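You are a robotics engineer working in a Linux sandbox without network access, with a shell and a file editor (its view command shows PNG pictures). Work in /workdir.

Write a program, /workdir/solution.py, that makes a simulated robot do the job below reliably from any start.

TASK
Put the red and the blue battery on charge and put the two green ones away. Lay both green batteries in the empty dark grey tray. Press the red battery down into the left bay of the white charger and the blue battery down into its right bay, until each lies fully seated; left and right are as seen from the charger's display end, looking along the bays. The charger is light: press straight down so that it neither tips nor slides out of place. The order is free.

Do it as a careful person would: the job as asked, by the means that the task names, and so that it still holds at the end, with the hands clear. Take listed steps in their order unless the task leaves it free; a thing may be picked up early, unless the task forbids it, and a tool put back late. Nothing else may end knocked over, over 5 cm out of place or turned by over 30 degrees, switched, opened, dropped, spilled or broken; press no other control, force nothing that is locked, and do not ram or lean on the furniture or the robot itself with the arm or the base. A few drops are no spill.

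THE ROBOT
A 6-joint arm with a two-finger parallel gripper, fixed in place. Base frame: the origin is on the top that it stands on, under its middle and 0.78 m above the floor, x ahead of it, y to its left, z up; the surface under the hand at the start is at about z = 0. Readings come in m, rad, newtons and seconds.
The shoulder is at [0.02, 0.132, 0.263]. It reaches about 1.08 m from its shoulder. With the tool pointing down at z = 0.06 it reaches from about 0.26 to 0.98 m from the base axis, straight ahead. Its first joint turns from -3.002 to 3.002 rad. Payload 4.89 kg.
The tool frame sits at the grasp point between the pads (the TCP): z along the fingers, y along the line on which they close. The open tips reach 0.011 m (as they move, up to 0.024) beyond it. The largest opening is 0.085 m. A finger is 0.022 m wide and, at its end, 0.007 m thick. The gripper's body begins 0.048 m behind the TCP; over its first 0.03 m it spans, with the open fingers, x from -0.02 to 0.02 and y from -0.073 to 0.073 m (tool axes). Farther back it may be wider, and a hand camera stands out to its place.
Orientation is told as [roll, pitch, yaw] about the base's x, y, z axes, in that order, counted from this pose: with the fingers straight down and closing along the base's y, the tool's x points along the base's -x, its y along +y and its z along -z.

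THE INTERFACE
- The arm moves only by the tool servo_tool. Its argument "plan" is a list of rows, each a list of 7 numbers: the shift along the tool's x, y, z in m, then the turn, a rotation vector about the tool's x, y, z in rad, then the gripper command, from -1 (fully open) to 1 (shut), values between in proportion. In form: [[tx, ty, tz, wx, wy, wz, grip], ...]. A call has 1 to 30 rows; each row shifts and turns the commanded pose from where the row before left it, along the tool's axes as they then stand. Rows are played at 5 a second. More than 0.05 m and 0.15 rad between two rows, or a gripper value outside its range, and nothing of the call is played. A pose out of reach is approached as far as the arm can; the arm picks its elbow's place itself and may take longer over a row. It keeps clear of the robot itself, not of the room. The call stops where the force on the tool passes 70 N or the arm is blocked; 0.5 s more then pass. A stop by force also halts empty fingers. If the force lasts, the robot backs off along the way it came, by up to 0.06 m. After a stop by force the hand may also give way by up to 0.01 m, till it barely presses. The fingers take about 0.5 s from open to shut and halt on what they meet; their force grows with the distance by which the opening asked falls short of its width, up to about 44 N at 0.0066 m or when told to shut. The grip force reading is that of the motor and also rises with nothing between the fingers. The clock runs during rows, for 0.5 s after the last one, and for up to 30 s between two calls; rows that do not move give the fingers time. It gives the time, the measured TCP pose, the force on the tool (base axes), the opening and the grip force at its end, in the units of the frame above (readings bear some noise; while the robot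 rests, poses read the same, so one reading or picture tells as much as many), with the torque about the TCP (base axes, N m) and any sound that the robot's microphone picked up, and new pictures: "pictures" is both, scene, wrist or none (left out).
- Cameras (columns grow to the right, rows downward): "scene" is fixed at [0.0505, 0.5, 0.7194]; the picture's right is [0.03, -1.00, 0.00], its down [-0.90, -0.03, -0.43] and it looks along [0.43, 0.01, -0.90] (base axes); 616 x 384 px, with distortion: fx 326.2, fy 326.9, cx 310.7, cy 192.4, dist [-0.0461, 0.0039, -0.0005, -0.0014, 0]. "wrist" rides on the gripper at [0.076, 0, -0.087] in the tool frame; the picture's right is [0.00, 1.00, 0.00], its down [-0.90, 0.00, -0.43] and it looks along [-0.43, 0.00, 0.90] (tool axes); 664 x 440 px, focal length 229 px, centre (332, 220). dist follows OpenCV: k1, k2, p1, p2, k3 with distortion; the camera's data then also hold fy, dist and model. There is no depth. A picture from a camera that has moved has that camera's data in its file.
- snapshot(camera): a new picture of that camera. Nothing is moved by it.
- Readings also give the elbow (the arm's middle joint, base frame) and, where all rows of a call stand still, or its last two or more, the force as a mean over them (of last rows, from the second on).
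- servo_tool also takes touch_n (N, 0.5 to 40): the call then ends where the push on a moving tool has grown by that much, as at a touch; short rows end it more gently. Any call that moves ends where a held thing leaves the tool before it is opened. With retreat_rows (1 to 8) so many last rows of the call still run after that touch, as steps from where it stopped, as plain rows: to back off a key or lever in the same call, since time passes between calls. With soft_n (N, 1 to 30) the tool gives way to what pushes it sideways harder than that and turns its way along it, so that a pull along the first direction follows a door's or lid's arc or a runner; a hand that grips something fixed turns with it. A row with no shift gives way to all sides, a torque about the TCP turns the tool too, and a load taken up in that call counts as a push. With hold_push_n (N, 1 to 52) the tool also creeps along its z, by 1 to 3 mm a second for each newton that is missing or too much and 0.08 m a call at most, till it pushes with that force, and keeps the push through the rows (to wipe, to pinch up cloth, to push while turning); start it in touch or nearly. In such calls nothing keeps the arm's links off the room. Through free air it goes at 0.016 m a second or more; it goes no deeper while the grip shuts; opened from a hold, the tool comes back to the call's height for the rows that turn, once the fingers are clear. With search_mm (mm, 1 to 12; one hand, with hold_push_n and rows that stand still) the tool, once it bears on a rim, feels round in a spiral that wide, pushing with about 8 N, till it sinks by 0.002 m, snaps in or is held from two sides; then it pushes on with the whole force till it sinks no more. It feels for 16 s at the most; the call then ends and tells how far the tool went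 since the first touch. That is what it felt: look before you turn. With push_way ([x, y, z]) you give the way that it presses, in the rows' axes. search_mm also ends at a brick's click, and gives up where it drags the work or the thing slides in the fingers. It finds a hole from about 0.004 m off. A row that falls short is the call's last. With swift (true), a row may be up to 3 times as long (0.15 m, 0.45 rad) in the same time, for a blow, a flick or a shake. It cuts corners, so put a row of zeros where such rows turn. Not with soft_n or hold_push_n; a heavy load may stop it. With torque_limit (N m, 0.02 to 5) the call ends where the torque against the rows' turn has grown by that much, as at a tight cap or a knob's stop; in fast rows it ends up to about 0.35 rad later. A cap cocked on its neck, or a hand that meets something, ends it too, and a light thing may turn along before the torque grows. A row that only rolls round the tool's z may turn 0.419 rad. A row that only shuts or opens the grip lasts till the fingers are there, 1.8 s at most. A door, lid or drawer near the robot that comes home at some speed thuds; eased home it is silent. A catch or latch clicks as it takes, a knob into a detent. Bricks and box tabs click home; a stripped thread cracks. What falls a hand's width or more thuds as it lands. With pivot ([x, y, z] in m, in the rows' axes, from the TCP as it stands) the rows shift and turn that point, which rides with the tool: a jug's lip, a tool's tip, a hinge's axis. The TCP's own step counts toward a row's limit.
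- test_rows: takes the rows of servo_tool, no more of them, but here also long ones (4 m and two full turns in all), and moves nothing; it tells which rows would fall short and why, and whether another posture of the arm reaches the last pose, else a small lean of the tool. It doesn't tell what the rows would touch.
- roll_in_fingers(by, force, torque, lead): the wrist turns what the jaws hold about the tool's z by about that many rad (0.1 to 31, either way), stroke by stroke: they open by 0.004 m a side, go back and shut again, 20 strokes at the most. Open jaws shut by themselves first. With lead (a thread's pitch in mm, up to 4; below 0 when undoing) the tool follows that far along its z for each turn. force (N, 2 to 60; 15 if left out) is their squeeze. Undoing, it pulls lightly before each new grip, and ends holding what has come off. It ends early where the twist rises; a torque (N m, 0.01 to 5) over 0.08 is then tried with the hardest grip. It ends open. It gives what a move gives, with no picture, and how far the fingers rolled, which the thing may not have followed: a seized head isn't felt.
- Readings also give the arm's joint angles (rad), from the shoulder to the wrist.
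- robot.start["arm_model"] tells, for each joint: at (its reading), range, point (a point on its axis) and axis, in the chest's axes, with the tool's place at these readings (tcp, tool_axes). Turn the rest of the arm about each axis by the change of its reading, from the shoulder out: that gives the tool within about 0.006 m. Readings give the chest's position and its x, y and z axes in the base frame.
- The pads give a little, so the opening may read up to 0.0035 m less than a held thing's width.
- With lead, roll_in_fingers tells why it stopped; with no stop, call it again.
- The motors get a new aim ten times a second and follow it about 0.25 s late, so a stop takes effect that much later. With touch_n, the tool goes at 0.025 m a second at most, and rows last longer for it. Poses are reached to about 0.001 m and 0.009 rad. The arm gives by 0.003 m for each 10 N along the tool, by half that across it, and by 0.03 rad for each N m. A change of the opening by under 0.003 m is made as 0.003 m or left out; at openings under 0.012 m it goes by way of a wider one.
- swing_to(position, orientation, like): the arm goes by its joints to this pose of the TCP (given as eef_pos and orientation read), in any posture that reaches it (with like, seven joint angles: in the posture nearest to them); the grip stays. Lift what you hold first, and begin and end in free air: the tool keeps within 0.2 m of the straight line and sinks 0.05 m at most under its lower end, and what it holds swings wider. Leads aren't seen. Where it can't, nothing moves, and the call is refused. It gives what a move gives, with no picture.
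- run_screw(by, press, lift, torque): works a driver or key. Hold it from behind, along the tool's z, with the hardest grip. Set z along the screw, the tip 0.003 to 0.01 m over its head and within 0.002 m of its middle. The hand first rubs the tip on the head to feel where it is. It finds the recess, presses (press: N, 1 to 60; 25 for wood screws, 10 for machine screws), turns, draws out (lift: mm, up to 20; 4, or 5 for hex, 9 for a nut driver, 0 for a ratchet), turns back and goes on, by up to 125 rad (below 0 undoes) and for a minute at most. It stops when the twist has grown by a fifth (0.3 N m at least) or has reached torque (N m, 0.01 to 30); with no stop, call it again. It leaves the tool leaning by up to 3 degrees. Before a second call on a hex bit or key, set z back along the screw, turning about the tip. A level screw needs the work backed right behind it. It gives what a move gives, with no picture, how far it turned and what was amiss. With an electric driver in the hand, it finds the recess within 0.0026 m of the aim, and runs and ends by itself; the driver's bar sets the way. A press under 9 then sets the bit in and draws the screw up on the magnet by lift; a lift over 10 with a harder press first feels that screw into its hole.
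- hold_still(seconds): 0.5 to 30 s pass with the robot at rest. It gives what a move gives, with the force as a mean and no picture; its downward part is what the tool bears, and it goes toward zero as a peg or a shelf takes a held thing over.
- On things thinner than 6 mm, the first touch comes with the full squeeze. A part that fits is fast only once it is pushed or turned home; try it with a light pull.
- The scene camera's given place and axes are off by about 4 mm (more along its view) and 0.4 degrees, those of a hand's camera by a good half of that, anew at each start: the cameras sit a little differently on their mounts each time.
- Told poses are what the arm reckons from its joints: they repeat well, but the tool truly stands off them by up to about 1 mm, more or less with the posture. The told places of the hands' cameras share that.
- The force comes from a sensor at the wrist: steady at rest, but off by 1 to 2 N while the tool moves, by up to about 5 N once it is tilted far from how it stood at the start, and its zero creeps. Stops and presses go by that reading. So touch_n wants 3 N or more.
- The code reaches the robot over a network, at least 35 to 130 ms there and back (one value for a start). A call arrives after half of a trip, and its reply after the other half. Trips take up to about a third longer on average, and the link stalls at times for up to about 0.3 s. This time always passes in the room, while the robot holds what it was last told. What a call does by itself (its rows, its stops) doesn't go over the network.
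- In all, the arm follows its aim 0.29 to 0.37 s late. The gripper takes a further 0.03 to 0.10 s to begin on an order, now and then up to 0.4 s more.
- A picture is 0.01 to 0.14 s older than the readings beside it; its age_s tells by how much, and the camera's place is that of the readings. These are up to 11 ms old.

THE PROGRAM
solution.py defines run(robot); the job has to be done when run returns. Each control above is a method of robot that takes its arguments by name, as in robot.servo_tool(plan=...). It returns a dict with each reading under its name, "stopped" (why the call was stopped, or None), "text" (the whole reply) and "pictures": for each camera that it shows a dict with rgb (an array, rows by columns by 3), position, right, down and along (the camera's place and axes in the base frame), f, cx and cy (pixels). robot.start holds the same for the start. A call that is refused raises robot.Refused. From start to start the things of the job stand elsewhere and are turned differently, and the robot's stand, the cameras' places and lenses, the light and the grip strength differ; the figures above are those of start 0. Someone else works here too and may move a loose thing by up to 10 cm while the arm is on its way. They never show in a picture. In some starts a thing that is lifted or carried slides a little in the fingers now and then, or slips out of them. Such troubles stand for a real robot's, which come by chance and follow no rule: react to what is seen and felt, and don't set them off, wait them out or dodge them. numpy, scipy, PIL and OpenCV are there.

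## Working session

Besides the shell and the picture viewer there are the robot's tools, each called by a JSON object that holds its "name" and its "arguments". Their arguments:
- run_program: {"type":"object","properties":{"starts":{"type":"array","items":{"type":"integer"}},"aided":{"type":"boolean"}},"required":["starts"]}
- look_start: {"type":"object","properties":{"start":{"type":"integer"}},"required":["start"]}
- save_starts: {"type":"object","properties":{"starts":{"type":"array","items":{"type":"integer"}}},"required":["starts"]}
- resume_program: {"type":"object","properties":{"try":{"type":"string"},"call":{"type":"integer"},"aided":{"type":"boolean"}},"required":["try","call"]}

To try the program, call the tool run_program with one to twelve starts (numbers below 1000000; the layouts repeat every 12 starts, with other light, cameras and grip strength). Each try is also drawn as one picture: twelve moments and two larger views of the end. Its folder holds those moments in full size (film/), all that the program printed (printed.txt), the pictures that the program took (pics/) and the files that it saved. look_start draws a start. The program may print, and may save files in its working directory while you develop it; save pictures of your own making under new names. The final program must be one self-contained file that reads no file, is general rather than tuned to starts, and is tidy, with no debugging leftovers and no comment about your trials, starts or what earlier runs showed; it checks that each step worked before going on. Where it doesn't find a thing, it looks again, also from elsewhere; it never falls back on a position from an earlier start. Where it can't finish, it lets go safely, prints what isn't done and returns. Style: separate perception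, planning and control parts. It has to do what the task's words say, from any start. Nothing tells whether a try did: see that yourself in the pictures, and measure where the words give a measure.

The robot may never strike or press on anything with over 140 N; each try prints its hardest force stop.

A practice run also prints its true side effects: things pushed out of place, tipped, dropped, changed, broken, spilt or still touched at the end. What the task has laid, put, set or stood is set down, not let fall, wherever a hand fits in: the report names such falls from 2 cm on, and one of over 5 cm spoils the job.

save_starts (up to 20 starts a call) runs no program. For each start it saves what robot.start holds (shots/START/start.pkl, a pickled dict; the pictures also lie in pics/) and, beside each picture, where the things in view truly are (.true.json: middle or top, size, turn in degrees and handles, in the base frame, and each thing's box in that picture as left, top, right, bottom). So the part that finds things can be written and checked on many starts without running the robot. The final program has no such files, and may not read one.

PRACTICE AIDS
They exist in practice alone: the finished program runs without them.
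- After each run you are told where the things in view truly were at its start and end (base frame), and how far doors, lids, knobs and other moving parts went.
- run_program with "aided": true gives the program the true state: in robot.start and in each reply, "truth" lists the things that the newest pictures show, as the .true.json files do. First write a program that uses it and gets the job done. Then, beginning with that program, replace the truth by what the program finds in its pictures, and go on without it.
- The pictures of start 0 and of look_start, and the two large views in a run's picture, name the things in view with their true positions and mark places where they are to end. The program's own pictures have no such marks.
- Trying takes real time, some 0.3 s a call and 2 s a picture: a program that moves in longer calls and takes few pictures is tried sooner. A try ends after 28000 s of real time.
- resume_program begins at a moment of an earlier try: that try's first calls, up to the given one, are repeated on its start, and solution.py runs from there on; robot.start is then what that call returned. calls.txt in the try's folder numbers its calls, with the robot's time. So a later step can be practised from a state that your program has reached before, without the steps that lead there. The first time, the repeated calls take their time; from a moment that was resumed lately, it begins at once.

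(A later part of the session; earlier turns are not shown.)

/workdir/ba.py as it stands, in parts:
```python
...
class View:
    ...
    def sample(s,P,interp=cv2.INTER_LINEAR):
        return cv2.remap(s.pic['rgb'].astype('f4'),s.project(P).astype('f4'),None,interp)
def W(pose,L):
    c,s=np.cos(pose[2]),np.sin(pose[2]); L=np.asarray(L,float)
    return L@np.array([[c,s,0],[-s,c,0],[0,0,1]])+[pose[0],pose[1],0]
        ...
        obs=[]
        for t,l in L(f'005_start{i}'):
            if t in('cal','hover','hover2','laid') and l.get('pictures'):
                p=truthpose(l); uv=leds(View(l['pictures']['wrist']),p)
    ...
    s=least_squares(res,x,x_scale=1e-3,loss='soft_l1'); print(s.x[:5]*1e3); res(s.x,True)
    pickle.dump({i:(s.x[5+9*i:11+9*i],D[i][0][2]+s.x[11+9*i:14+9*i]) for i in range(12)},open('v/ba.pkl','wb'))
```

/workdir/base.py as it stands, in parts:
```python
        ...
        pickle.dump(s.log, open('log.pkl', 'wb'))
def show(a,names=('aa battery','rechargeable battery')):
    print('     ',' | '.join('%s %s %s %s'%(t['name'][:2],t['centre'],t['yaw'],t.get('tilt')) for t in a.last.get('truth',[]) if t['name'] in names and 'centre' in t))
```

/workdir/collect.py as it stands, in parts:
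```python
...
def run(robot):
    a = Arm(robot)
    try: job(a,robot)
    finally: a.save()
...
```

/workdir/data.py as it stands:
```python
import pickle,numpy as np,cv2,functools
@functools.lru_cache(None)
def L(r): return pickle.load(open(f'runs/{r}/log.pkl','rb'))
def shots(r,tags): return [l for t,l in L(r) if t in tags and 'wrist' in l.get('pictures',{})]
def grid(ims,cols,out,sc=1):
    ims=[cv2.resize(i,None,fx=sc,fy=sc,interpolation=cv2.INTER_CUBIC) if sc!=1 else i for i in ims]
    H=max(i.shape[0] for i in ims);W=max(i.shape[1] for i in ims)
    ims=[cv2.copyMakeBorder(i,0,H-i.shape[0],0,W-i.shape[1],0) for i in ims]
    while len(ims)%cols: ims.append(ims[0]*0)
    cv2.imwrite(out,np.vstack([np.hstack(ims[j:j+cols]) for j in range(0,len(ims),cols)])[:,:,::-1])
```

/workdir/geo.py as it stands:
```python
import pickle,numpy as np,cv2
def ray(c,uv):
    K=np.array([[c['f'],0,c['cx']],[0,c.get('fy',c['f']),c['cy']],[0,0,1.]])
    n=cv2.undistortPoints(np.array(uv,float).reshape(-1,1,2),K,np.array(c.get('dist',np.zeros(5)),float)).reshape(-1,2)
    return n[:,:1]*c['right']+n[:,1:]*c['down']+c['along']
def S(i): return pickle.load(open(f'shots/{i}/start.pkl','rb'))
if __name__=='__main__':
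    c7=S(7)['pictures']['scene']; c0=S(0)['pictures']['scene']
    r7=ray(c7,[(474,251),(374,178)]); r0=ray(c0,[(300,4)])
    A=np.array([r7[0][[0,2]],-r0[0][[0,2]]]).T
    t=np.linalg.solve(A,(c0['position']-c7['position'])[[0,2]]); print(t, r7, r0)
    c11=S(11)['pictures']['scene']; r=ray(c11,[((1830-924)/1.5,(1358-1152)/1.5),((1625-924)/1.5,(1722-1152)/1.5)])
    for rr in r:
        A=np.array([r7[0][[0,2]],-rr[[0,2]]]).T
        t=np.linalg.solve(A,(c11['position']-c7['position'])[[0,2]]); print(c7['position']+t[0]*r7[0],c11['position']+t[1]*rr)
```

View /workdir/v/a.png

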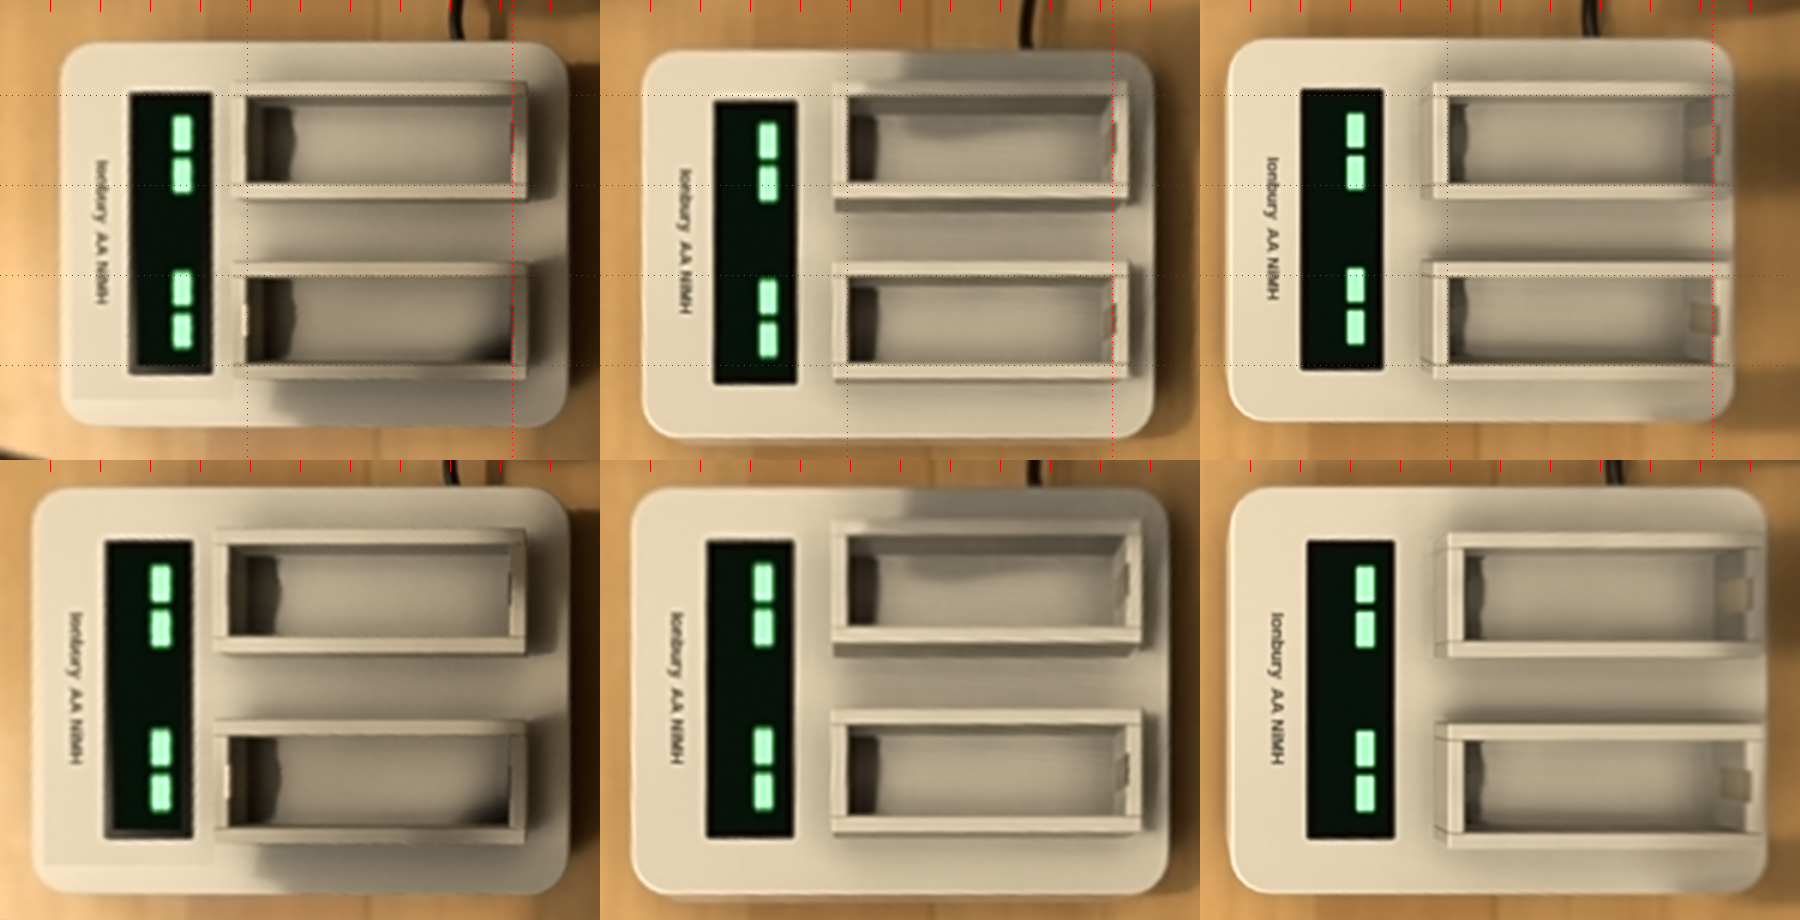

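```bash
cd /workdir && cat > view2.py <<'EOF'
from ba import *
from scipy.signal import find_peaks
B=pickle.load(open('v/ba.pkl','rb'))
def edges(x,p,th=1.2):
    g=np.gradient(p); k,_=find_peaks(np.abs(g),height=th); return ' '.join('%.1f(%+.0f)'%(x[j]*1e3,g[j]) for j in k)
for k in range(3):
    V=[(View(shots(f'005_start{i}',['cal'])[k]['pictures']['wrist'],B[i][0]),B[i][1]) for i in range(12)]
    def prof(us,vs,z,ax):
        a,b=np.meshgrid(us,vs)
        return np.mean([v.sample(W(p,np.stack([a,b,0*a+z],-1)),cv2.INTER_CUBIC)[...,2] for v,p in V],0).mean(ax)
    us=np.arange(-.018,.05,.0001); print(k,'wall u',edges(us,prof(us,np.array([-.024,-.023,-.013,-.012,.012,.013,.023,.024]),.028,0)))
    vs=np.arange(-.034,.034,.0001); print(k,'wall v',edges(vs,prof(np.arange(0,.03,.002),vs,.028,1)))
    us=np.arange(-.06,.06,.0001); print(k,'top u',edges(us,prof(us,np.array([-.001,0,.001]),.02,0),2))
    vs=np.arange(-.05,.05,.0001); print(k,'top v',edges(vs,prof(np.arange(-.036,-.032,.001),vs,.02,1),2))
ims=[]
for nm,j in(('red',0),('blue',1),('green',2)):
  for tag in('look2','down','grasp'):
    acc=[]
    for i in range(12):
        ls=shots(f'005_start{i}',[tag]); l=ls[j]
        c=[t for t in l['truth'] if t['name']==('aa battery' if j<2 else 'rechargeable battery')]
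        t=min(c,key=lambda t:np.linalg.norm(np.array(t['centre'])-l['eef_pos']))
        p=[*t['centre'][:2],np.radians(t['yaw']+(180 if j<2 else 90))]
        a,b=np.meshgrid(np.arange(-.04,.04,.00015),np.arange(-.02,.02,.00015))
        zz=.00725+np.sqrt(np.clip(.00725**2-b**2,0,None))
        acc.append(View(l['pictures']['wrist'],B[i][0]).sample(W(p,np.stack([a,-b,zz],-1)),cv2.INTER_CUBIC))
    im=np.clip(np.median(acc,0)*1.3,0,255).astype('u1')
    for u in(-.02525,0,.02525): x=int(round((u+.04)/.00015)); im[::6,x]=(0,255,255)
    ims.append(im)
for i in(0,3,5):
    for l in shots(f'005_start{i}',['hover2'])[:2]:
        ims.append(cv2.resize(np.rot90(l['pictures']['wrist']['rgb'][205:320,305:360]),None,fx=4.6,fy=4.6,interpolation=cv2.INTER_CUBIC))
grid(ims,3,'v/a.png')
EOF
python3 view2.py
```

```text
0 wall u -17.5(+12) -16.3(-2) -12.2(+2) -11.0(-12) -7.4(-2) -1.8(+4) 42.3(+4) 43.1(-1) 45.3(-5)
0 wall v -29.6(+3) -26.9(-5) -26.0(+3) -9.0(+6) -6.4(-6) 5.4(-3) 6.4(+9) 7.3(-2) 9.1(-5) 24.8(-4) 27.0(+9) 28.0(-2) 29.7(-4)
0 top u -54.2(+4) -54.0(+4) -46.3(-6) -44.2(+3) -40.9(+2) -39.6(-12) -21.6(+13) -20.5(-2) 53.7(-9)
0 top v -40.7(+6) -30.9(+2) -29.9(-14) -27.9(-4) 30.4(+14) 31.5(-3) 40.8(-7)
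1 wall u -13.6(+3) -11.8(+1) -10.5(-12) -9.1(+1) -4.8(+4) 40.3(+2) 42.7(+6) 43.6(-2) 44.4(+1) 45.5(-10) 48.6(+2) 49.4(+2)
1 wall v -30.7(-4) -29.5(+9) -28.7(-2) -26.8(-7) -11.2(-4) -9.0(+10) -8.0(-2) -6.3(-5) 3.6(-4) 6.5(+9) 7.6(-2) 9.2(-4) 23.1(-3) 27.0(+4) 29.7(-2)
1 top u -54.0(+9) -53.0(-3) -45.8(-7) -44.8(+3) -43.6(+4) -40.2(+3) -39.0(-15) -21.2(+14) -20.2(-3) 53.9(-11)
1 top v -42.3(+3) -40.8(+8) -30.6(+3) -29.6(-15) 30.5(+11) 31.9(-2) 40.9(-6)
2 wall u -16.2(-2) -13.5(+7) -12.7(-3) -11.5(+2) -10.4(-14) -7.1(+5) 42.8(+4) 46.4(-3)
2 wall v -29.8(+3) -27.9(+1) -26.9(-10) -25.3(+2) -22.9(+1) -9.2(+5) -7.3(+1) -6.4(-10) -5.3(+1) -3.4(+1) 6.4(+6) 7.2(-1) 9.1(-8) 25.4(-2) 27.0(+7) 29.7(-5)
2 top u -54.7(+8) -53.9(+7) -53.2(-4) -45.4(-6) -44.6(+3) -43.4(+5) -39.6(+4) -38.8(-18) -21.0(+17) -20.1(-3) 53.7(-5)
2 top v -40.8(+12) -30.9(+3) -30.0(-17) 30.2(+17) 31.2(-2) 40.9(-10)
```

View /workdir/v/a.png

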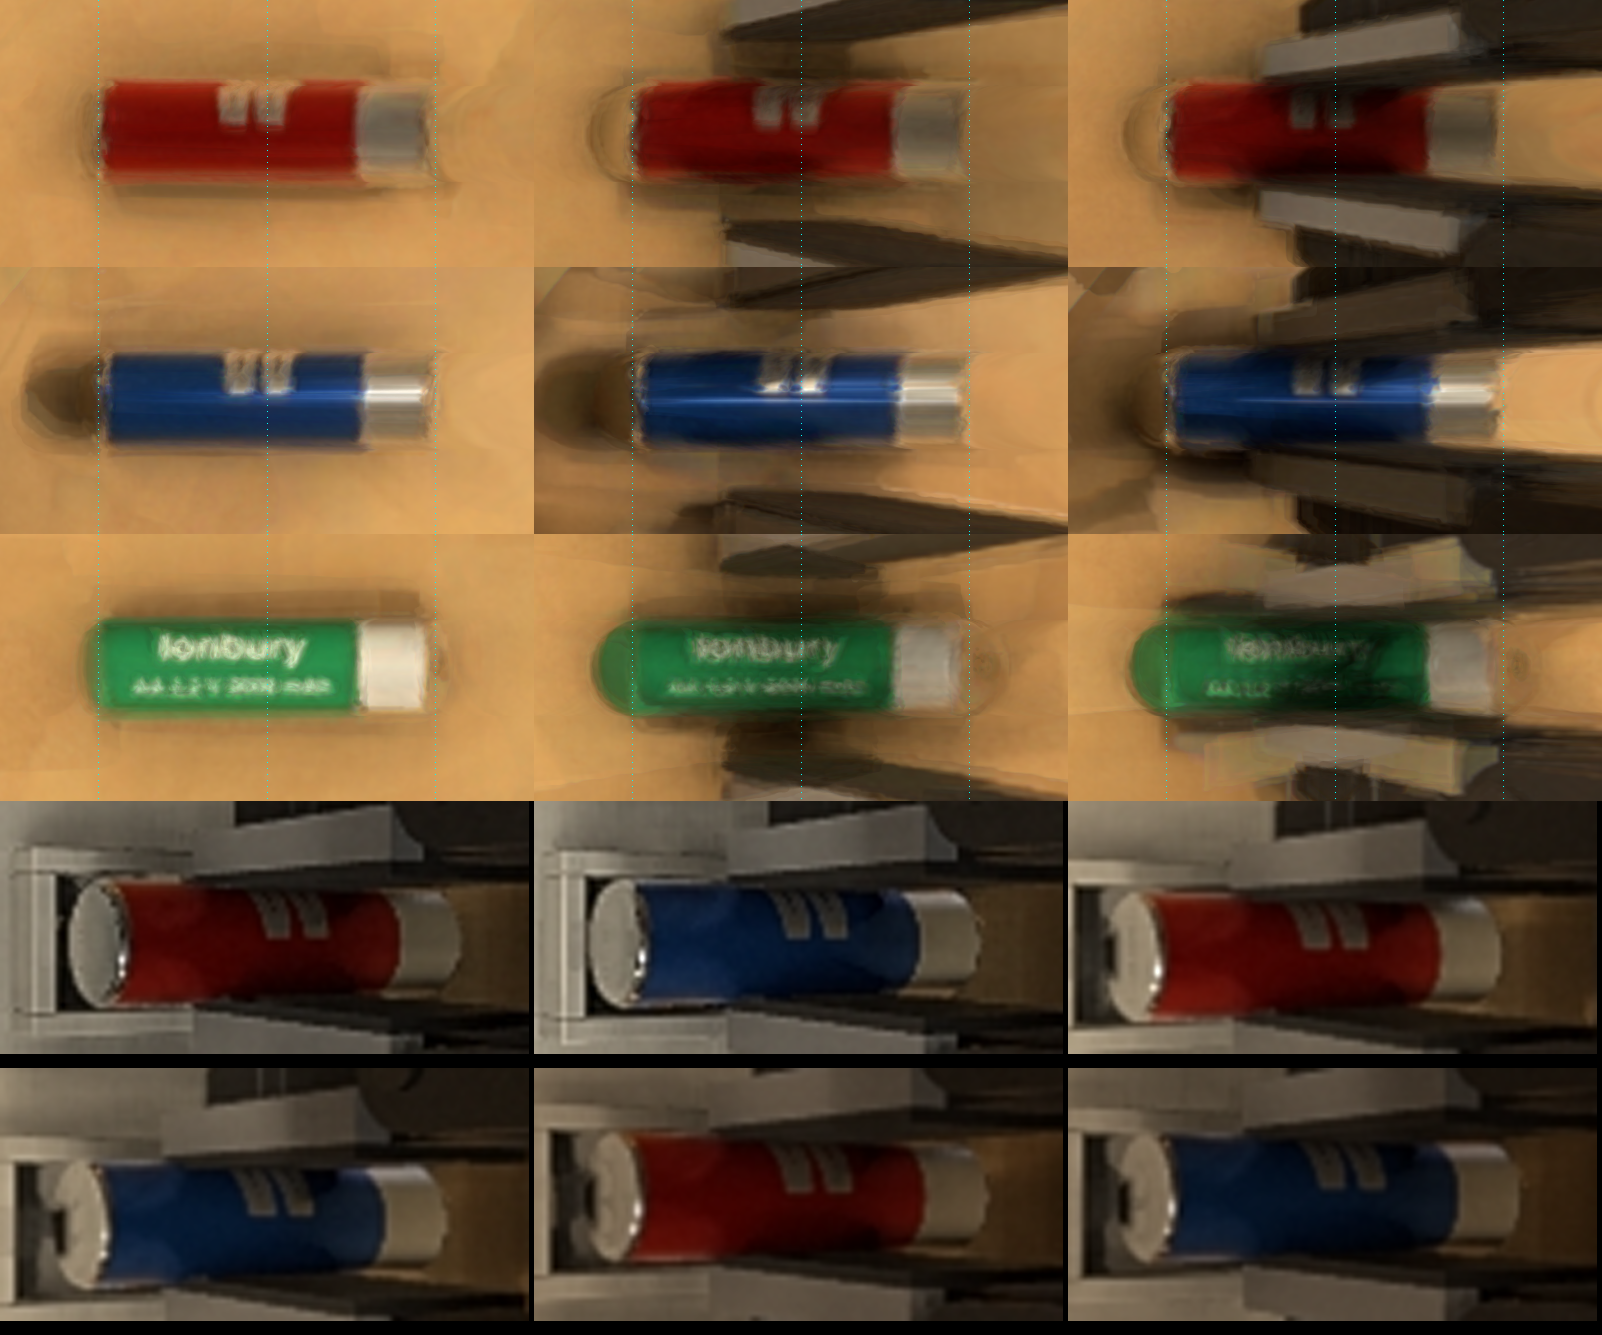

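```bash
cd /workdir && cat > t0.py <<'EOF'
from ba import *
import json,glob
from geo import S
B=pickle.load(open('v/ba.pkl','rb'))
for i in range(20):
    s=S(i); T=json.load(open(glob.glob(f'shots/{i}/pics/*wrist.true.json')[0]))['things']
    b=[t for t in T if t['name']=='left charger bay'][0]
    print(i,s['eef_pos'],s['orientation'],b['top'],np.round(s['pictures']['scene']['position'],2),round(s['pictures']['scene']['f']),s['pictures']['wrist']['f'],s['pictures']['wrist']['rgb'].shape,'dist' in s['pictures']['wrist'])
for i in range(12):
    l=shots(f'005_start{i}',['tray'])[0]; v=View(l['pictures']['wrist'],B[i][0])
    t=[t for t in l['truth'] if t['name']=='battery tray'][0]; p=[*t['top'][:2],np.radians(t['yaw'])]
    a,b=np.meshgrid(np.arange(-.045,.045,.001),np.arange(-.033,.033,.001))
    I=v.sample(W(p,np.stack([a,b,0*a+.014],-1))).reshape(-1,3)
    print(i,'tray',np.percentile(I,[5,50,98],axis=0).round().astype(int).tolist(),'wood',np.median(v.pic['rgb'][:240].reshape(-1,3),0),[x['size'] for x in l['truth'] if 'tray' in x['name']])
EOF
python3 t0.py
```

```text
0 [0.3202, 0.2191, 0.2102] [0.0, 0.0, 0.0] [0.286, 0.748, 0.02] [0.05 0.5  0.72] 326 228.7 (440, 664, 3) False
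1 [0.4863, 0.1895, 0.2709] [0.0, 0.0, 0.0] [0.731, 0.327, 0.02] [0.05 0.5  0.72] 275 228.7 (440, 664, 3) False
2 [0.4148, 0.3872, 0.2999] [0.0, -0.002, 0.002] [0.731, 0.327, 0.02] [0.05 0.65 0.56] 290 228.7 (440, 664, 3) False
3 [0.4716, 0.1472, 0.2876] [0.002, -0.002, 0.0] [0.766, 0.362, 0.02] [0.22 0.5  0.72] 282 228.7 (440, 664, 3) False
4 [0.4056, 0.4157, 0.3284] [0.0, 0.0, 0.002] [0.731, 0.327, 0.02] [0.05 0.65 0.56] 310 228.7 (440, 664, 3) False
5 [0.1988, 0.4306, 0.3207] [0.0, 0.0, 0.0] [0.286, 0.748, 0.02] [0.05 0.65 0.72] 300 228.7 (440, 664, 3) False
6 [0.3807, -0.0755, 0.2101] [-0.002, 0.0, 0.0] [0.696, 0.291, 0.02] [0.05 0.65 0.72] 294 228.7 (440, 664, 3) False
7 [0.1947, 0.4324, 0.2615] [0.0, 0.0, 0.0] [0.286, 0.748, 0.02] [ 0.05 -0.5   0.72] 325 228.7 (440, 664, 3) False
8 [0.2547, 0.3638, 0.2104] [0.0, 0.0, -0.002] [0.286, 0.698, 0.02] [0.05 0.65 0.72] 262 228.7 (440, 664, 3) False
9 [0.4311, 0.1911, 0.2732] [0.0, 0.0, 0.0] [0.731, 0.327, 0.02] [0.22 0.5  0.72] 324 228.7 (440, 664, 3) False
10 [0.4523, 0.1429, 0.3083] [0.0, 0.0, 0.002] [0.767, 0.362, 0.02] [0.05 0.5  0.56] 284 228.7 (440, 664, 3) False
11 [-0.1985, 0.5291, 0.2365] [0.0, 0.0, 0.0] [0.286, 0.748, 0.02] [0.22 0.65 0.72] 263 228.7 (440, 664, 3) False
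12 [-0.1051, 0.6321, 0.3262] [0.002, 0.0, 0.0] [0.286, 0.748, 0.02] [0.22 0.65 0.72] 305 228.7 (440, 664, 3) False
13 [0.1924, 0.3909, 0.2843] [0.0, 0.0, 0.0] [0.731, 0.327, 0.02] [ 0.05 -0.5   0.56] 334 228.7 (440, 664, 3) False
14 [0.2274, 0.5462, 0.2323] [0.0, 0.0, 0.0] [0.731, 0.327, 0.02] [ 0.05 -0.5   0.56] 288 228.7 (440, 664, 3) False
15 [0.2371, 0.5223, 0.2886] [0.0, 0.0, 0.0] [0.767, 0.362, 0.02] [ 0.05 -0.5   0.72] 268 228.7 (440, 664, 3) False
16 [0.1928, 0.4535, 0.283] [0.0, 0.0, 0.0] [0.731, 0.327, 0.02] [0.05 0.65 0.56] 256 228.7 (440, 664, 3) False
17 [-0.2591, 0.5719, 0.2371] [0.0, -0.002, -0.002] [0.286, 0.748, 0.02] [0.22 0.65 0.72] 256 228.7 (440, 664, 3) False
18 [0.3108, 0.3726, 0.2432] [-0.002, 0.0, 0.004] [0.696, 0.291, 0.02] [ 0.05 -0.5   0.56] 333 228.7 (440, 664, 3) False
19 [-0.2959, 0.5547, 0.2524] [0.002, 0.002, -0.002] [0.286, 0.748, 0.02] [0.05 0.65 0.72] 234 228.7 (440, 664, 3) False
0 tray [[9, 8, 7], [28, 27, 26], [33, 32, 31]] wood [153. 114.  67.] [[0.09, 0.066], [0.1, 0.075, 0.014]]
1 tray [[11, 10, 8], [31, 30, 28], [36, 35, 32]] wood [162. 120.  68.] [[0.09, 0.066], [0.1, 0.075, 0.014]]
2 tray [[8, 7, 6], [29, 28, 26], [35, 33, 31]] wood [158. 116.  67.] [[0.09, 0.066], [0.1, 0.075, 0.014]]
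3 tray [[9, 7, 5], [34, 31, 28], [40, 37, 33]] wood [172. 124.  69.] [[0.09, 0.066], [0.1, 0.075, 0.014]]
4 tray [[10, 8, 6], [37, 33, 29], [117, 100, 80]] wood [181. 129.  70.] [[0.09, 0.066], [0.1, 0.075, 0.014]]
5 tray [[6, 4, 3], [27, 24, 20], [32, 28, 24]] wood [140.  97.  51.] [[0.09, 0.066], [0.1, 0.075, 0.014]]
6 tray [[10, 9, 7], [31, 29, 26], [37, 34, 32]] wood [163. 117.  66.] [[0.09, 0.066], [0.1, 0.075, 0.014]]
7 tray [[8, 8, 6], [30, 29, 28], [35, 34, 33]] wood [160. 120.  70.] [[0.09, 0.066], [0.1, 0.075, 0.014]]
8 tray [[11, 10, 8], [36, 35, 33], [42, 41, 38]] wood [181. 135.  77.] [[0.09, 0.066], [0.1, 0.075, 0.014]]
9 tray [[10, 8, 7], [29, 26, 24], [35, 33, 30]] wood [153. 109.  61.] [[0.09, 0.066], [0.1, 0.075, 0.014]]
10 tray [[11, 9, 7], [35, 32, 29], [40, 37, 34]] wood [177. 128.  72.] [[0.09, 0.066], [0.1, 0.075, 0.014]]
11 tray [[8, 7, 5], [30, 28, 25], [35, 33, 30]] wood [157. 114.  63.] [[0.09, 0.066], [0.1, 0.075, 0.014]]
```

{"name": "save_starts", "arguments": {"starts": [20,21,22,23,24,25,26,27,28,29,30,31,32,33,34,35,36,37,38,39]}}

```text
shots/20: start.pkl, pics/000_scene.true.json, pics/000_wrist.true.json
shots/21: start.pkl, pics/000_scene.true.json, pics/000_wrist.true.json
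shots/22: start.pkl, pics/000_scene.true.json, pics/000_wrist.true.json
shots/23: start.pkl, pics/000_scene.true.json, pics/000_wrist.true.json
shots/24: start.pkl, pics/000_scene.true.json, pics/000_wrist.true.json
shots/25: start.pkl, pics/000_scene.true.json, pics/000_wrist.true.json
shots/26: start.pkl, pics/000_scene.true.json, pics/000_wrist.true.json
shots/27: start.pkl, pics/000_scene.true.json, pics/000_wrist.true.json
shots/28: start.pkl, pics/000_scene.true.json, pics/000_wrist.true.json
shots/29: start.pkl, pics/000_scene.true.json, pics/000_wrist.true.json
shots/30: start.pkl, pics/000_scene.true.json, pics/000_wrist.true.json
shots/31: start.pkl, pics/000_scene.true.json, pics/000_wrist.true.json
shots/32: start.pkl, pics/000_scene.true.json, pics/000_wrist.true.json
shots/33: start.pkl, pics/000_scene.true.json, pics/000_wrist.true.json
shots/34: start.pkl, pics/000_scene.true.json, pics/000_wrist.true.json
shots/35: start.pkl, pics/000_scene.true.json, pics/000_wrist.true.json
shots/36: start.pkl, pics/000_scene.true.json, pics/000_wrist.true.json
shots/37: start.pkl, pics/000_scene.true.json, pics/000_wrist.true.json
shots/38: start.pkl, pics/000_scene.true.json, pics/000_wrist.true.json
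shots/39: start.pkl, pics/000_scene.true.json, pics/000_wrist.true.json
```

```bash
cd /workdir && cat > src/a_head.py <<'EOF'
"""Put the red and the blue battery on charge and lay the two green ones in the tray.

Parts: geometry, perception (pictures to places), planning (places to poses),
control (poses to rows) and the job that ties them together. Units: m, rad, N.
"""
from dataclasses import dataclass
from itertools import combinations, product

import cv2
import numpy as np
from scipy.ndimage import gaussian_filter1d
from scipy.optimize import least_squares
from scipy.spatial.transform import Rotation

# --------------------------------------------------------------------------------------
# Geometry
# --------------------------------------------------------------------------------------

UP = np.array([0.0, 0.0, 1.0])

# An AA cell; its coloured sleeve is given along the axis, from minus to plus.
CELL_LENGTH = 0.0505
CELL_RADIUS = 0.00725
SLEEVE = {"red": (-0.0241, 0.0140), "blue": (-0.0241, 0.0140), "green": (-0.0252, 0.0136)}

# The charger, in its own frame: x from the display along the bays, y to the left.
CHARGER_SIZE = (0.108, 0.082)
BAY_FLOOR = 0.020
BAY_RIM = 0.028
BAY_LENGTH = 0.053
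BAY = {"red": (0.016, 0.018), "blue": (0.016, -0.018)}
DASHES = np.array([[-0.0273, y, 0.0215] for y in (-0.0204, -0.01155, 0.01215, 0.0210)])

# The tray, in its own frame: x along its long side.
TRAY_SIZE = (0.100, 0.075)
TRAY_INSIDE = (0.090, 0.066)
TRAY_FLOOR = 0.003
TRAY_RIM = 0.014

# The gripper.
MAX_OPENING = 0.085
FINGER_WIDTH = 0.022
FINGER_THICKNESS = 0.008


def heading(yaw):
    return np.array([np.cos(yaw), np.sin(yaw), 0.0])


def bearing(vector):
    return float(np.arctan2(vector[1], vector[0]))


def wrap(angle, period=2 * np.pi):
    return (angle + period / 2) % period - period / 2


def at_height(point, z):
    return np.array([point[0], point[1], z], float)


def apart(a, b):
    """Distance between two points as seen from above."""
    return float(np.hypot(a[0] - b[0], a[1] - b[1]))


def lattice(xs, ys, z=0.0):
    """Points of a level grid, indexed [y, x]."""
    x, y = np.meshgrid(xs, ys)
    return np.stack([x, y, np.full(x.shape, z)], axis=-1)


@dataclass
class Frame:
    """A place on the bench and a turn about the vertical."""
    origin: np.ndarray
    yaw: float

    @property
    def axes(self):
        return np.array([heading(self.yaw), heading(self.yaw + np.pi / 2), UP])

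    def world(self, points):
        return np.asarray(points, float) @ self.axes + self.origin

    def local(self, points):
        return (np.asarray(points, float) - self.origin) @ self.axes.T

    def covers(self, points, size, margin=0.0):
        return np.all(np.abs(self.local(points)[..., :2]) <= np.array(size) / 2 + margin, axis=-1)


@dataclass
class Cell(Frame):
    """A battery: the origin is its middle and x points to its plus end."""
    colour: str
    likeness: float = 0.0


EOF
cat > src/b_perception.py <<'EOF'
# --------------------------------------------------------------------------------------
# Perception
# --------------------------------------------------------------------------------------

class View:
    """A picture with its camera; mount is the camera's true shift and turn off its told place."""

    def __init__(self, picture, mount=(0.0,) * 6, opening=None):
        self.picture = picture
        self.rgb = np.asarray(picture["rgb"])
        self.opening = opening
        axes = np.array([picture["right"], picture["down"], picture["along"]], float).T
        self.position = np.asarray(picture["position"], float) + axes @ mount[:3]
        self.axes = axes @ Rotation.from_rotvec(mount[3:]).as_matrix()
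        self.focal = np.array([picture["f"], picture.get("fy", picture["f"])], float)
        self.middle = np.array([picture["cx"], picture["cy"]], float)
        self.dist = np.asarray(picture.get("dist", np.zeros(5)), float)

    def project(self, points):
        q = (np.asarray(points, float) - self.position) @ self.axes
        x, y = np.moveaxis(q[..., :2] / np.maximum(q[..., 2:], 1e-3), -1, 0)
        k1, k2, p1, p2, k3 = self.dist
        r2 = x * x + y * y
        radial = 1 + r2 * (k1 + r2 * (k2 + r2 * k3))
        bent = [x * radial + 2 * p1 * x * y + p2 * (r2 + 2 * x * x),
                y * radial + 2 * p2 * x * y + p1 * (r2 + 2 * y * y)]
        return np.clip(np.stack(bent, axis=-1) * self.focal + self.middle, -1e4, 1e4)

    def on_plane(self, pixels, z):
        """Where the rays of these pixels meet the level plane at height z."""
        flat = (np.asarray(pixels, float).reshape(-1, 1, 2) - self.middle) / self.focal
        flat = cv2.undistortPoints(flat, np.eye(3), self.dist).reshape(-1, 2)
        rays = np.column_stack([flat, np.ones(len(flat))]) @ self.axes.T
        return self.position + rays * (z - self.position[2]) / np.minimum(rays[:, 2:], -1e-3)

    def sees(self, points):
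        """Whether the points lie in the picture and are not behind the robot's own hand."""
        pixels = self.project(points)
        inside = np.all((pixels >= 0) & (pixels <= np.array(self.rgb.shape[1::-1]) - 1), axis=-1)
        if self.opening is None:
            return inside
        x, y = np.moveaxis((pixels - self.middle) / self.focal, -1, 0)
        between_fingers = (np.abs(x) < 3.6 * self.opening) & (y < 0.6)
        return inside & ((y < 0.1) | between_fingers)

    def colours(self, points):
        """The picture's colours at a grid of points."""
        pixels = self.project(points).astype(np.float32)
        return cv2.remap(self.rgb, pixels, None, cv2.INTER_LINEAR).astype(np.float32)


def looks(rgb, kind):
    """Mask of the colours of that kind; ratios keep it steady in shade."""
    r, g, b = np.moveaxis(rgb.astype(np.float32) + 3, -1, 0)
    if kind == "red":
        return (r > 2.3 * np.maximum(g, b)) & (r > 30)
    if kind == "blue":
        return (b > 1.4 * r) & (b > 1.1 * g) & (b > 20)
    if kind == "green":
        return (g > 1.25 * r) & (g > 1.15 * b) & (g > 32)
    if kind == "wood":
        return (r > 1.15 * g) & (r < 1.8 * g) & (g > 1.22 * b) & (r > 36)
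    if kind == "pale":
        return (b > 0.6 * r) & (b < 1.25 * r) & (g < 1.15 * r) & (g > 50)
    if kind == "dark":
        return (b > 0.62 * r) & (b < 1.3 * r) & (g < 70)
    if kind == "lit":
        return (g > 100) & (g > r + 30) & (g > b + 25)
    raise ValueError(kind)


def blobs(mask, min_area):
    """The pixels (column, row) of each connected patch of a mask."""
    count, labels, stats, _ = cv2.connectedComponentsWithStats(mask.astype(np.uint8))
    for k in range(1, count):
        x, y, w, h, area = stats[k]
        if area >= min_area:
            yield np.argwhere(labels[y:y + h, x:x + w] == k)[:, ::-1] + [x, y]


def dash_pixels(view, charger):
    """Exact pixels of the display's four lit dashes, from a rough place of the charger."""
    found = []
    for pair in (DASHES[:2], DASHES[2:]):
        middle = pair.mean(axis=0)
        for half_x, half_y, exact in ((0.009, 0.014, False), (0.005, 0.011, False), (0.004, 0.0105, True)):
            patch = middle + lattice(np.linspace(-half_x, half_x, 41), np.linspace(-half_y, half_y, 106))
            r, g, b = np.moveaxis(view.colours(charger.world(patch)), -1, 0)
            weight = np.maximum(g - 50 if exact else g - np.maximum(r, b) - 30, 0)
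            if weight.mean() < 0.3:
                return None
            middle = np.average(patch.reshape(-1, 3), axis=0, weights=weight.ravel())
        for half in (patch[..., 1] < middle[1], patch[..., 1] >= middle[1]):
            found.append(np.average(patch[half], axis=0, weights=weight[half] + 1e-9))
    return view.project(charger.world(found))


def charger_likeness(view, charger):
    """Share of the charger's white body and black display that shows where it should."""
    along, across = np.linspace(-0.045, 0.045, 10), np.linspace(-0.025, 0.025, 10)
    body = np.concatenate([lattice(along, [-0.036, 0.036], BAY_FLOOR),
                           lattice([-0.050, -0.017], across, BAY_FLOOR).transpose(1, 0, 2)])
    white = view.colours(charger.world(body))
    display = view.colours(charger.world(lattice([-0.0345], across, BAY_FLOOR)))
    return looks(white, "pale").mean() * (display[..., 0] < 0.6 * np.median(white[..., 0])).mean()


def find_charger(view):
    """The charger's frame, from the lit dashes in a black display on a white body, or None."""
    darkest_near = cv2.erode(view.rgb.max(axis=2), np.ones((5, 5), np.uint8))
    spots = [view.on_plane(blob.mean(axis=0), DASHES[0, 2])[0]
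             for blob in blobs(looks(view.rgb, "lit"), 1)
             if darkest_near[blob[:, 1], blob[:, 0]].min() < 50]
    guesses = []
    for a, b in combinations(spots, 2):
        if 0.020 < apart(a, b) < 0.046:
            for yaw in (bearing(b - a) + np.pi / 2, bearing(b - a) - np.pi / 2):
                guesses.append(Frame(at_height((a + b) / 2, 0) - DASHES[0, 0] * heading(yaw), yaw))
    guess = max(guesses, key=lambda frame: charger_likeness(view, frame), default=None)
    if guess is None or charger_likeness(view, guess) < 0.55:
        return None
    pixels = dash_pixels(view, guess)
    if pixels is None:
        return None
    dashes = view.on_plane(pixels, DASHES[0, 2])
    yaw = bearing(dashes[2:].mean(axis=0) - dashes[:2].mean(axis=0)) - np.pi / 2
    return Frame(Frame(dashes.mean(axis=0), yaw).world(-DASHES.mean(axis=0)), yaw)


def fit_mount(views):
    """The hand camera's true mount, from views of the charger; None if the views disagree."""
    chargers = [find_charger(view) for view in views]
    seen = [dash_pixels(view, charger) if charger else None for view, charger in zip(views, chargers)]
    if any(pixels is None for pixels in seen):
        return None

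    def misses(x):
        charger = Frame(chargers[0].origin + [x[6], x[7], 0], chargers[0].yaw + x[8])
        return np.ravel([View(view.picture, x[:6]).project(charger.world(DASHES)) - pixels
                         for view, pixels in zip(views, seen)])

    usual = np.array([0.002, 0.002, 0.004, 0.005, 0.005, 0.005])
    fit = least_squares(lambda x: np.r_[misses(x) / 0.15, x[:6] / usual], np.zeros(9), x_scale=1e-3)
    return fit.x[:6] if np.abs(misses(fit.x)).max() < 1.0 and np.all(np.abs(fit.x[:6]) < 5 * usual) else None


def dark_box_search(view, middle, reach, step, yaws):
    """Best (score, frame) for a tray-sized dark box with a lighter border, around a point."""
    span = np.arange(-reach, reach, step)
    points = lattice(middle[0] + span, middle[1] + span, TRAY_RIM)
    rgb, seen = view.colours(points), view.sees(points)
    dark = ((looks(rgb, "dark") | looks(rgb, "green")) & seen).astype(np.float32)
    light = (~looks(rgb, "dark") & seen) * np.where(looks(rgb, "wood"), 1.0, 0.4).astype(np.float32)
    half = int(0.075 / step)
    kernel = lattice(*[np.arange(-half, half + 1) * step] * 2)
    best = (0.0, None)
    for yaw in yaws:
        box = Frame(np.zeros(3), yaw)
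        inner = box.covers(kernel, TRAY_SIZE)
        border = box.covers(kernel, TRAY_SIZE, 0.003 + 4 * step) & ~inner
        filled = cv2.filter2D(dark, -1, inner / inner.sum(), borderType=cv2.BORDER_CONSTANT)
        framed = cv2.filter2D(light, -1, border / border.sum(), borderType=cv2.BORDER_CONSTANT)
        score = filled ** 2 * np.sqrt(np.maximum(framed, 0))
        index = np.unravel_index(score.argmax(), score.shape)
        if score[index] > best[0]:
            best = (float(score[index]), Frame(at_height(points[index], 0), yaw))
    return best


def find_tray(view, near, reach):
    """The tray's frame if it shows within reach of a point, or None."""
    score, tray = dark_box_search(view, near, reach + 0.07, 0.003, np.radians(np.arange(0, 180, 7.5)))
    if score < 0.55:
        return None
    score, tray = dark_box_search(view, tray.origin, 0.09, 0.001, tray.yaw + np.radians(np.arange(-8, 9)))
    return tray if score > 0.55 else None


def sleeve_outline(view, cell):
    """Correct a cell's line from the sides of its sleeve; also gives the sleeve's width."""
    low, high = SLEEVE[cell.colour]
    offsets = np.arange(-0.014, 0.0141, 0.00025)
    sight = cell.origin - view.position
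    across = np.cross(heading(cell.yaw), sight)
    across /= np.linalg.norm(across)
    middles, widths = [], []
    for stations in (np.linspace(low + 0.003, low + 0.012, 10), np.linspace(high - 0.012, high - 0.003, 10)):
        line = cell.origin + stations[:, None] * heading(cell.yaw)
        share = looks(view.colours(line[:, None] + offsets[:, None] * across), cell.colour).mean(axis=0)
        inside = offsets[share > 0.25]
        if len(inside) == 0:
            return None
        runs = np.split(inside, np.flatnonzero(np.diff(inside) > 0.004) + 1)
        inside = min(runs, key=lambda run: abs(run.mean()))
        middle = line.mean(axis=0) + (inside[0] + inside[-1]) / 2 * across
        middles.append(view.on_plane(view.project(middle), cell.origin[2])[0])
        widths.append(inside[-1] - inside[0])
    yaw = bearing(middles[1] - middles[0])
    origin = np.mean(middles, axis=0) - (low + high) / 2 * heading(yaw)
    return Cell(origin, yaw, cell.colour), float(np.mean(widths))


def skin_colours(view, cell, stations):
    """Colours on the side of a cell that faces the camera, indexed [around, along]."""
    toward = cell.local(view.position)
    angles = np.arctan2(toward[1], toward[2]) + np.linspace(-0.7, 0.7, 15)
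    ring = CELL_RADIUS * np.column_stack([0 * angles, np.sin(angles), np.cos(angles)])
    return view.colours(cell.world(ring[:, None] + np.outer(stations, [1, 0, 0])))


def sleeve_ends(view, cell):
    """Where the sleeve begins and ends along the cell's axis, or None."""
    step = 0.0001
    stations = np.arange(-0.055, 0.045, step)
    rgb = skin_colours(view, cell, stations)
    inside = np.flatnonzero(looks(rgb, cell.colour).mean(axis=0) > 0.35)
    if len(inside) == 0:
        return None
    inside = max(np.split(inside, np.flatnonzero(np.diff(inside) > 0.012 / step) + 1), key=len)
    tint = {"red": (1, -1.1, 0), "blue": (-0.9, 0, 1), "green": (-0.95, 1, 0)}[cell.colour]
    slope = gaussian_filter1d(np.median(rgb @ tint, axis=0), 0.0004 / step, order=1)
    ends = []
    for index, sign in ((inside[0], 1), (inside[-1], -1)):
        near = np.abs(stations - stations[index]) < 0.0015
        ends.append(stations[near][np.argmax(sign * slope[near])])
    return np.array(ends)


def fit_cell(view, guess):
    """Fit a cell at the guess's height to the picture and rate how like a cell it is, or None."""
    cell = guess
    low, high = SLEEVE[cell.colour]
    for _ in range(3):
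        outline = sleeve_outline(view, cell)
        if outline is None:
            return None
        cell, width = outline
        ends = sleeve_ends(view, cell)
        if ends is None:
            return None
        cell.origin = cell.world([ends.mean() - (low + high) / 2, 0, 0])
    half = (ends[1] - ends[0]) / 2
    middle = (low + high) / 2
    beyond = half + np.linspace(0.002, 0.008, 7)
    return cell, half*2, width, [looks(skin_colours(view, cell, middle + s * beyond), "pale").mean() for s in (1, -1)], looks(skin_colours(view, cell, middle + np.linspace(-half, half, 30)), cell.colour).mean()


def cell_guesses(view, colour, z=CELL_RADIUS):
    """Patches of that colour that have about the size of a sleeve."""
    pixel = (view.position[2] - z) / view.focal[0]
    size = int(np.clip(0.0035 / pixel, 2, 7))
    mask = cv2.morphologyEx(looks(view.rgb, colour).astype(np.uint8), cv2.MORPH_CLOSE,
                            np.ones((size | 1, size | 1), np.uint8))
    for blob in blobs(mask, 8):
        points = view.on_plane(blob, z)[:, :2].astype(np.float32)
        middle, sides, degrees = cv2.minAreaRect(points * 1000)
        yaw = np.radians(degrees + (90 if sides[1] > sides[0] else 0))
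        if 24 < max(sides) < 62 and 5 < min(sides) < 32:
            yield Cell(at_height(np.array(middle) / 1000, z) - np.mean(SLEEVE[colour]) * heading(yaw), yaw, colour)


EOF
cat > dev.py <<'EOF'
import glob,pickle,json
for f in sorted(glob.glob('/workdir/src/[a-d]_*.py')): exec(compile(open(f).read(),f,'exec'))
from data import *
BA=pickle.load(open('v/ba.pkl','rb'))
def tcells(T):
    out=[];k=0
    for t in T:
        if t['name']=='aa battery': out.append(Cell(np.array(t['centre']),np.radians(t['yaw']+180),('red','blue')[k])); k+=1
        if t['name']=='rechargeable battery': out.append(Cell(np.array(t['centre']),np.radians(t['yaw']+90),'green'))
    return out
def tcharger(T):
    b=[t for t in T if t['name'].endswith('charger bay')]; y=np.radians(b[0]['yaw']+90)
    return Frame(at_height(np.mean([t['top'] for t in b],0),0)-.016*heading(y),y)
def ttray(T):
    t=[t for t in T if t['name']=='battery tray' and 'top' in t][0]; return Frame(at_height(t['top'],0),np.radians(t['yaw']))
def S(i):
    s=pickle.load(open(f'shots/{i}/start.pkl','rb')); s['truth']=json.load(open(f'shots/{i}/pics/000_wrist.true.json'))['things']; return s
EOF
cat > t1.py <<'EOF'
from dev import *
import time
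for i in range(12):
    t0=time.time()
    m=fit_mount([View(l['pictures']['wrist']) for l in shots(f'005_start{i}',['cal'])])
    print(i,np.round((m-BA[i][0])*1e3,1),round(time.time()-t0,2))
    s=''
    for tag,l in L(f'005_start{i}'):
        if tag in('over','tray','end','trayhover') and l.get('pictures'):
            v=View(l['pictures']['wrist'],m,l['opening']); t=ttray(l['truth'])
            sc,_=dark_box_search(v,l['eef_pos'],.4,.003,np.radians(np.arange(0,180,7.5)))
            f=find_tray(v,l['eef_pos'],0.35)
            s+=' %s %.2f '%(tag[:5],sc)+('%.0f/%.0f'%(apart(f.origin,t.origin)*1e3,np.degrees(wrap(f.yaw-t.yaw,np.pi))) if f else '--')+' |'
    print(s)
    s=''
    for tag,l in L(f'005_start{i}'):
        if tag in('over','hover','laid','end') and l.get('pictures'):
            v=View(l['pictures']['wrist'],m,l['opening']); t=tcharger(l['truth']); f=find_charger(v)
            s+=' %s '%(tag[:5])+('%.1f/%.1f %.2f'%(apart(f.origin,t.origin)*1e3,np.degrees(wrap(f.yaw-t.yaw)),charger_likeness(v,f)) if f else '--')+' |'
    print(s)
EOF
time python3 t1.py
```

```text
0 [-0.2 -0.   0.5 -0.5  0.5  7.5] 0.08
 over 0.85 2/-1 | over 0.60 6/-2 | tray 0.90 2/-1 | trayh 0.30 -- | tray 0.86 1/-1 | trayh 0.22 -- | tray 0.81 2/-1 | end 0.73 2/1 |
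 over 1.6/-0.4 1.00 | over 1.9/-0.1 1.00 | hover 0.7/-0.4 1.00 | laid 0.5/-0.5 1.00 | hover 0.4/-0.3 1.00 | laid 0.5/-0.6 1.00 | end 1.6/-0.5 1.00 |
1 [ 0.5  0.2 -0.   1.4 -3.9  6.8] 0.08
 over 0.91 3/-1 | over 0.92 1/-1 | tray 0.94 2/0 | trayh 0.31 -- | tray 0.84 1/-1 | trayh 0.28 -- | tray 0.80 2/-1 | end 0.66 4/1 |
 over 1.2/-0.0 0.95 | over 1.0/-0.1 0.80 | hover 1.0/-0.1 1.00 | laid 1.3/-0.1 1.00 | hover 0.8/-0.2 0.97 | laid 1.1/-0.1 1.00 | end 1.8/-0.3 1.00 |
2 [-0.1 -0.9 -0.3 -5.8  0.8  2.9] 0.08
 over 0.93 2/-1 | over 0.91 3/-1 | tray 0.90 2/-1 | trayh 0.25 -- | tray 0.85 1/-1 | trayh 0.24 -- | tray 0.80 2/-1 | end 0.56 -- |
 over 1.2/-0.4 0.93 | over 1.0/-0.1 0.75 | hover 0.2/-0.2 1.00 | laid 0.5/-0.3 1.00 | hover 0.4/-0.2 1.00 | laid 0.3/-0.1 1.00 | end 1.7/-0.4 1.00 |
3 [-0.9  0.2 -0.2  1.2  6.5 -5.3] 0.08
 over 0.88 2/-2 | over 0.81 2/1 | tray 0.86 1/1 | trayh 0.26 -- | tray 0.78 1/1 | trayh 0.23 -- | tray 0.75 1/1 | end 0.71 2/1 |
 over 0.3/-0.1 1.00 | over 0.9/0.0 0.85 | hover 0.9/0.1 1.00 | laid 0.9/0.1 1.00 | hover 0.7/-0.1 1.00 | laid 0.7/0.1 1.00 | end 1.1/0.0 1.00 |
4 [ 0.1 -0.4 -0.3 -2.4 -0.3 -3.3] 0.08
 over 0.86 2/-1 | over 0.81 1/1 | tray 0.47 -- | trayh 0.29 -- | tray 0.80 1/1 | trayh 0.28 -- | tray 0.66 1/1 | end 0.50 -- |
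 over 1.3/0.3 1.00 | over 2.0/0.1 0.85 | hover 0.7/0.2 1.00 | laid 0.7/0.1 1.00 | hover 0.8/0.2 1.00 | end 0.5/0.1 1.00 |
5 [ 0.1  0.3  0.   1.8 -1.   2.5] 0.09
 over 0.73 2/2 | over 0.65 5/-1 | tray 0.78 2/-1 | trayh 0.25 -- | tray 0.69 2/-1 | trayh 0.22 -- | tray 0.68 2/-1 | end 0.61 4/-1 |
 over 1.3/-0.2 1.00 | over 1.5/-0.1 1.00 | hover 0.8/-0.1 1.00 | laid 0.7/-0.1 1.00 | hover 0.7/-0.2 1.00 | laid 0.9/-0.2 1.00 | end 1.8/-0.1 0.90 |
6 [ 0.1  0.5  0.   3.8 -1.2  1.4] 0.1Traceback (most recent call last):
  File "/workdir/t1.py", line 10, in <module>
    v=View(l['pictures']['wrist'],m,l['opening']); t=ttray(l['truth'])
                                                     ~~~~~^^^^^^^^^^^^
  File "/workdir/dev.py", line 15, in ttray
    t=[t for t in T if t['name']=='battery tray' and 'top' in t][0]; return Frame(at_height(t['top'],0),np.radians(t['yaw']))
      ~~~~~~~~~~~~~~~~~~~~~~~~~~~~~~~~~~~~~~~~~~~~~~~~~~~~~~~~~~^^^
IndexError: list index out of range

real	0m25.470s
user	0m25.236s
sys	0m0.392s
```

```bash
cd /workdir && cat > t2.py <<'EOF'
from dev import *
ims=[]
for i,tag,k in((4,'tray',0),(4,'end',0),(2,'end',0),(5,'tray',1),(0,'over',1),(5,'trayhover',1)):
    l=shots(f'005_start{i}',[tag])[k]; rgb=l['pictures']['wrist']['rgb']
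    m=np.zeros_like(rgb)
    for kind,c in(('wood',(200,150,50)),('dark',(70,70,70)),('pale',(255,255,255)),('red',(255,0,0)),('blue',(0,0,255)),('green',(0,255,0))): m[looks(rgb,kind)]=c
    ims+=[rgb,m]
grid(ims,4,'v/a.png',.75)
EOF
python3 t2.py
```

```text
(no output)
```

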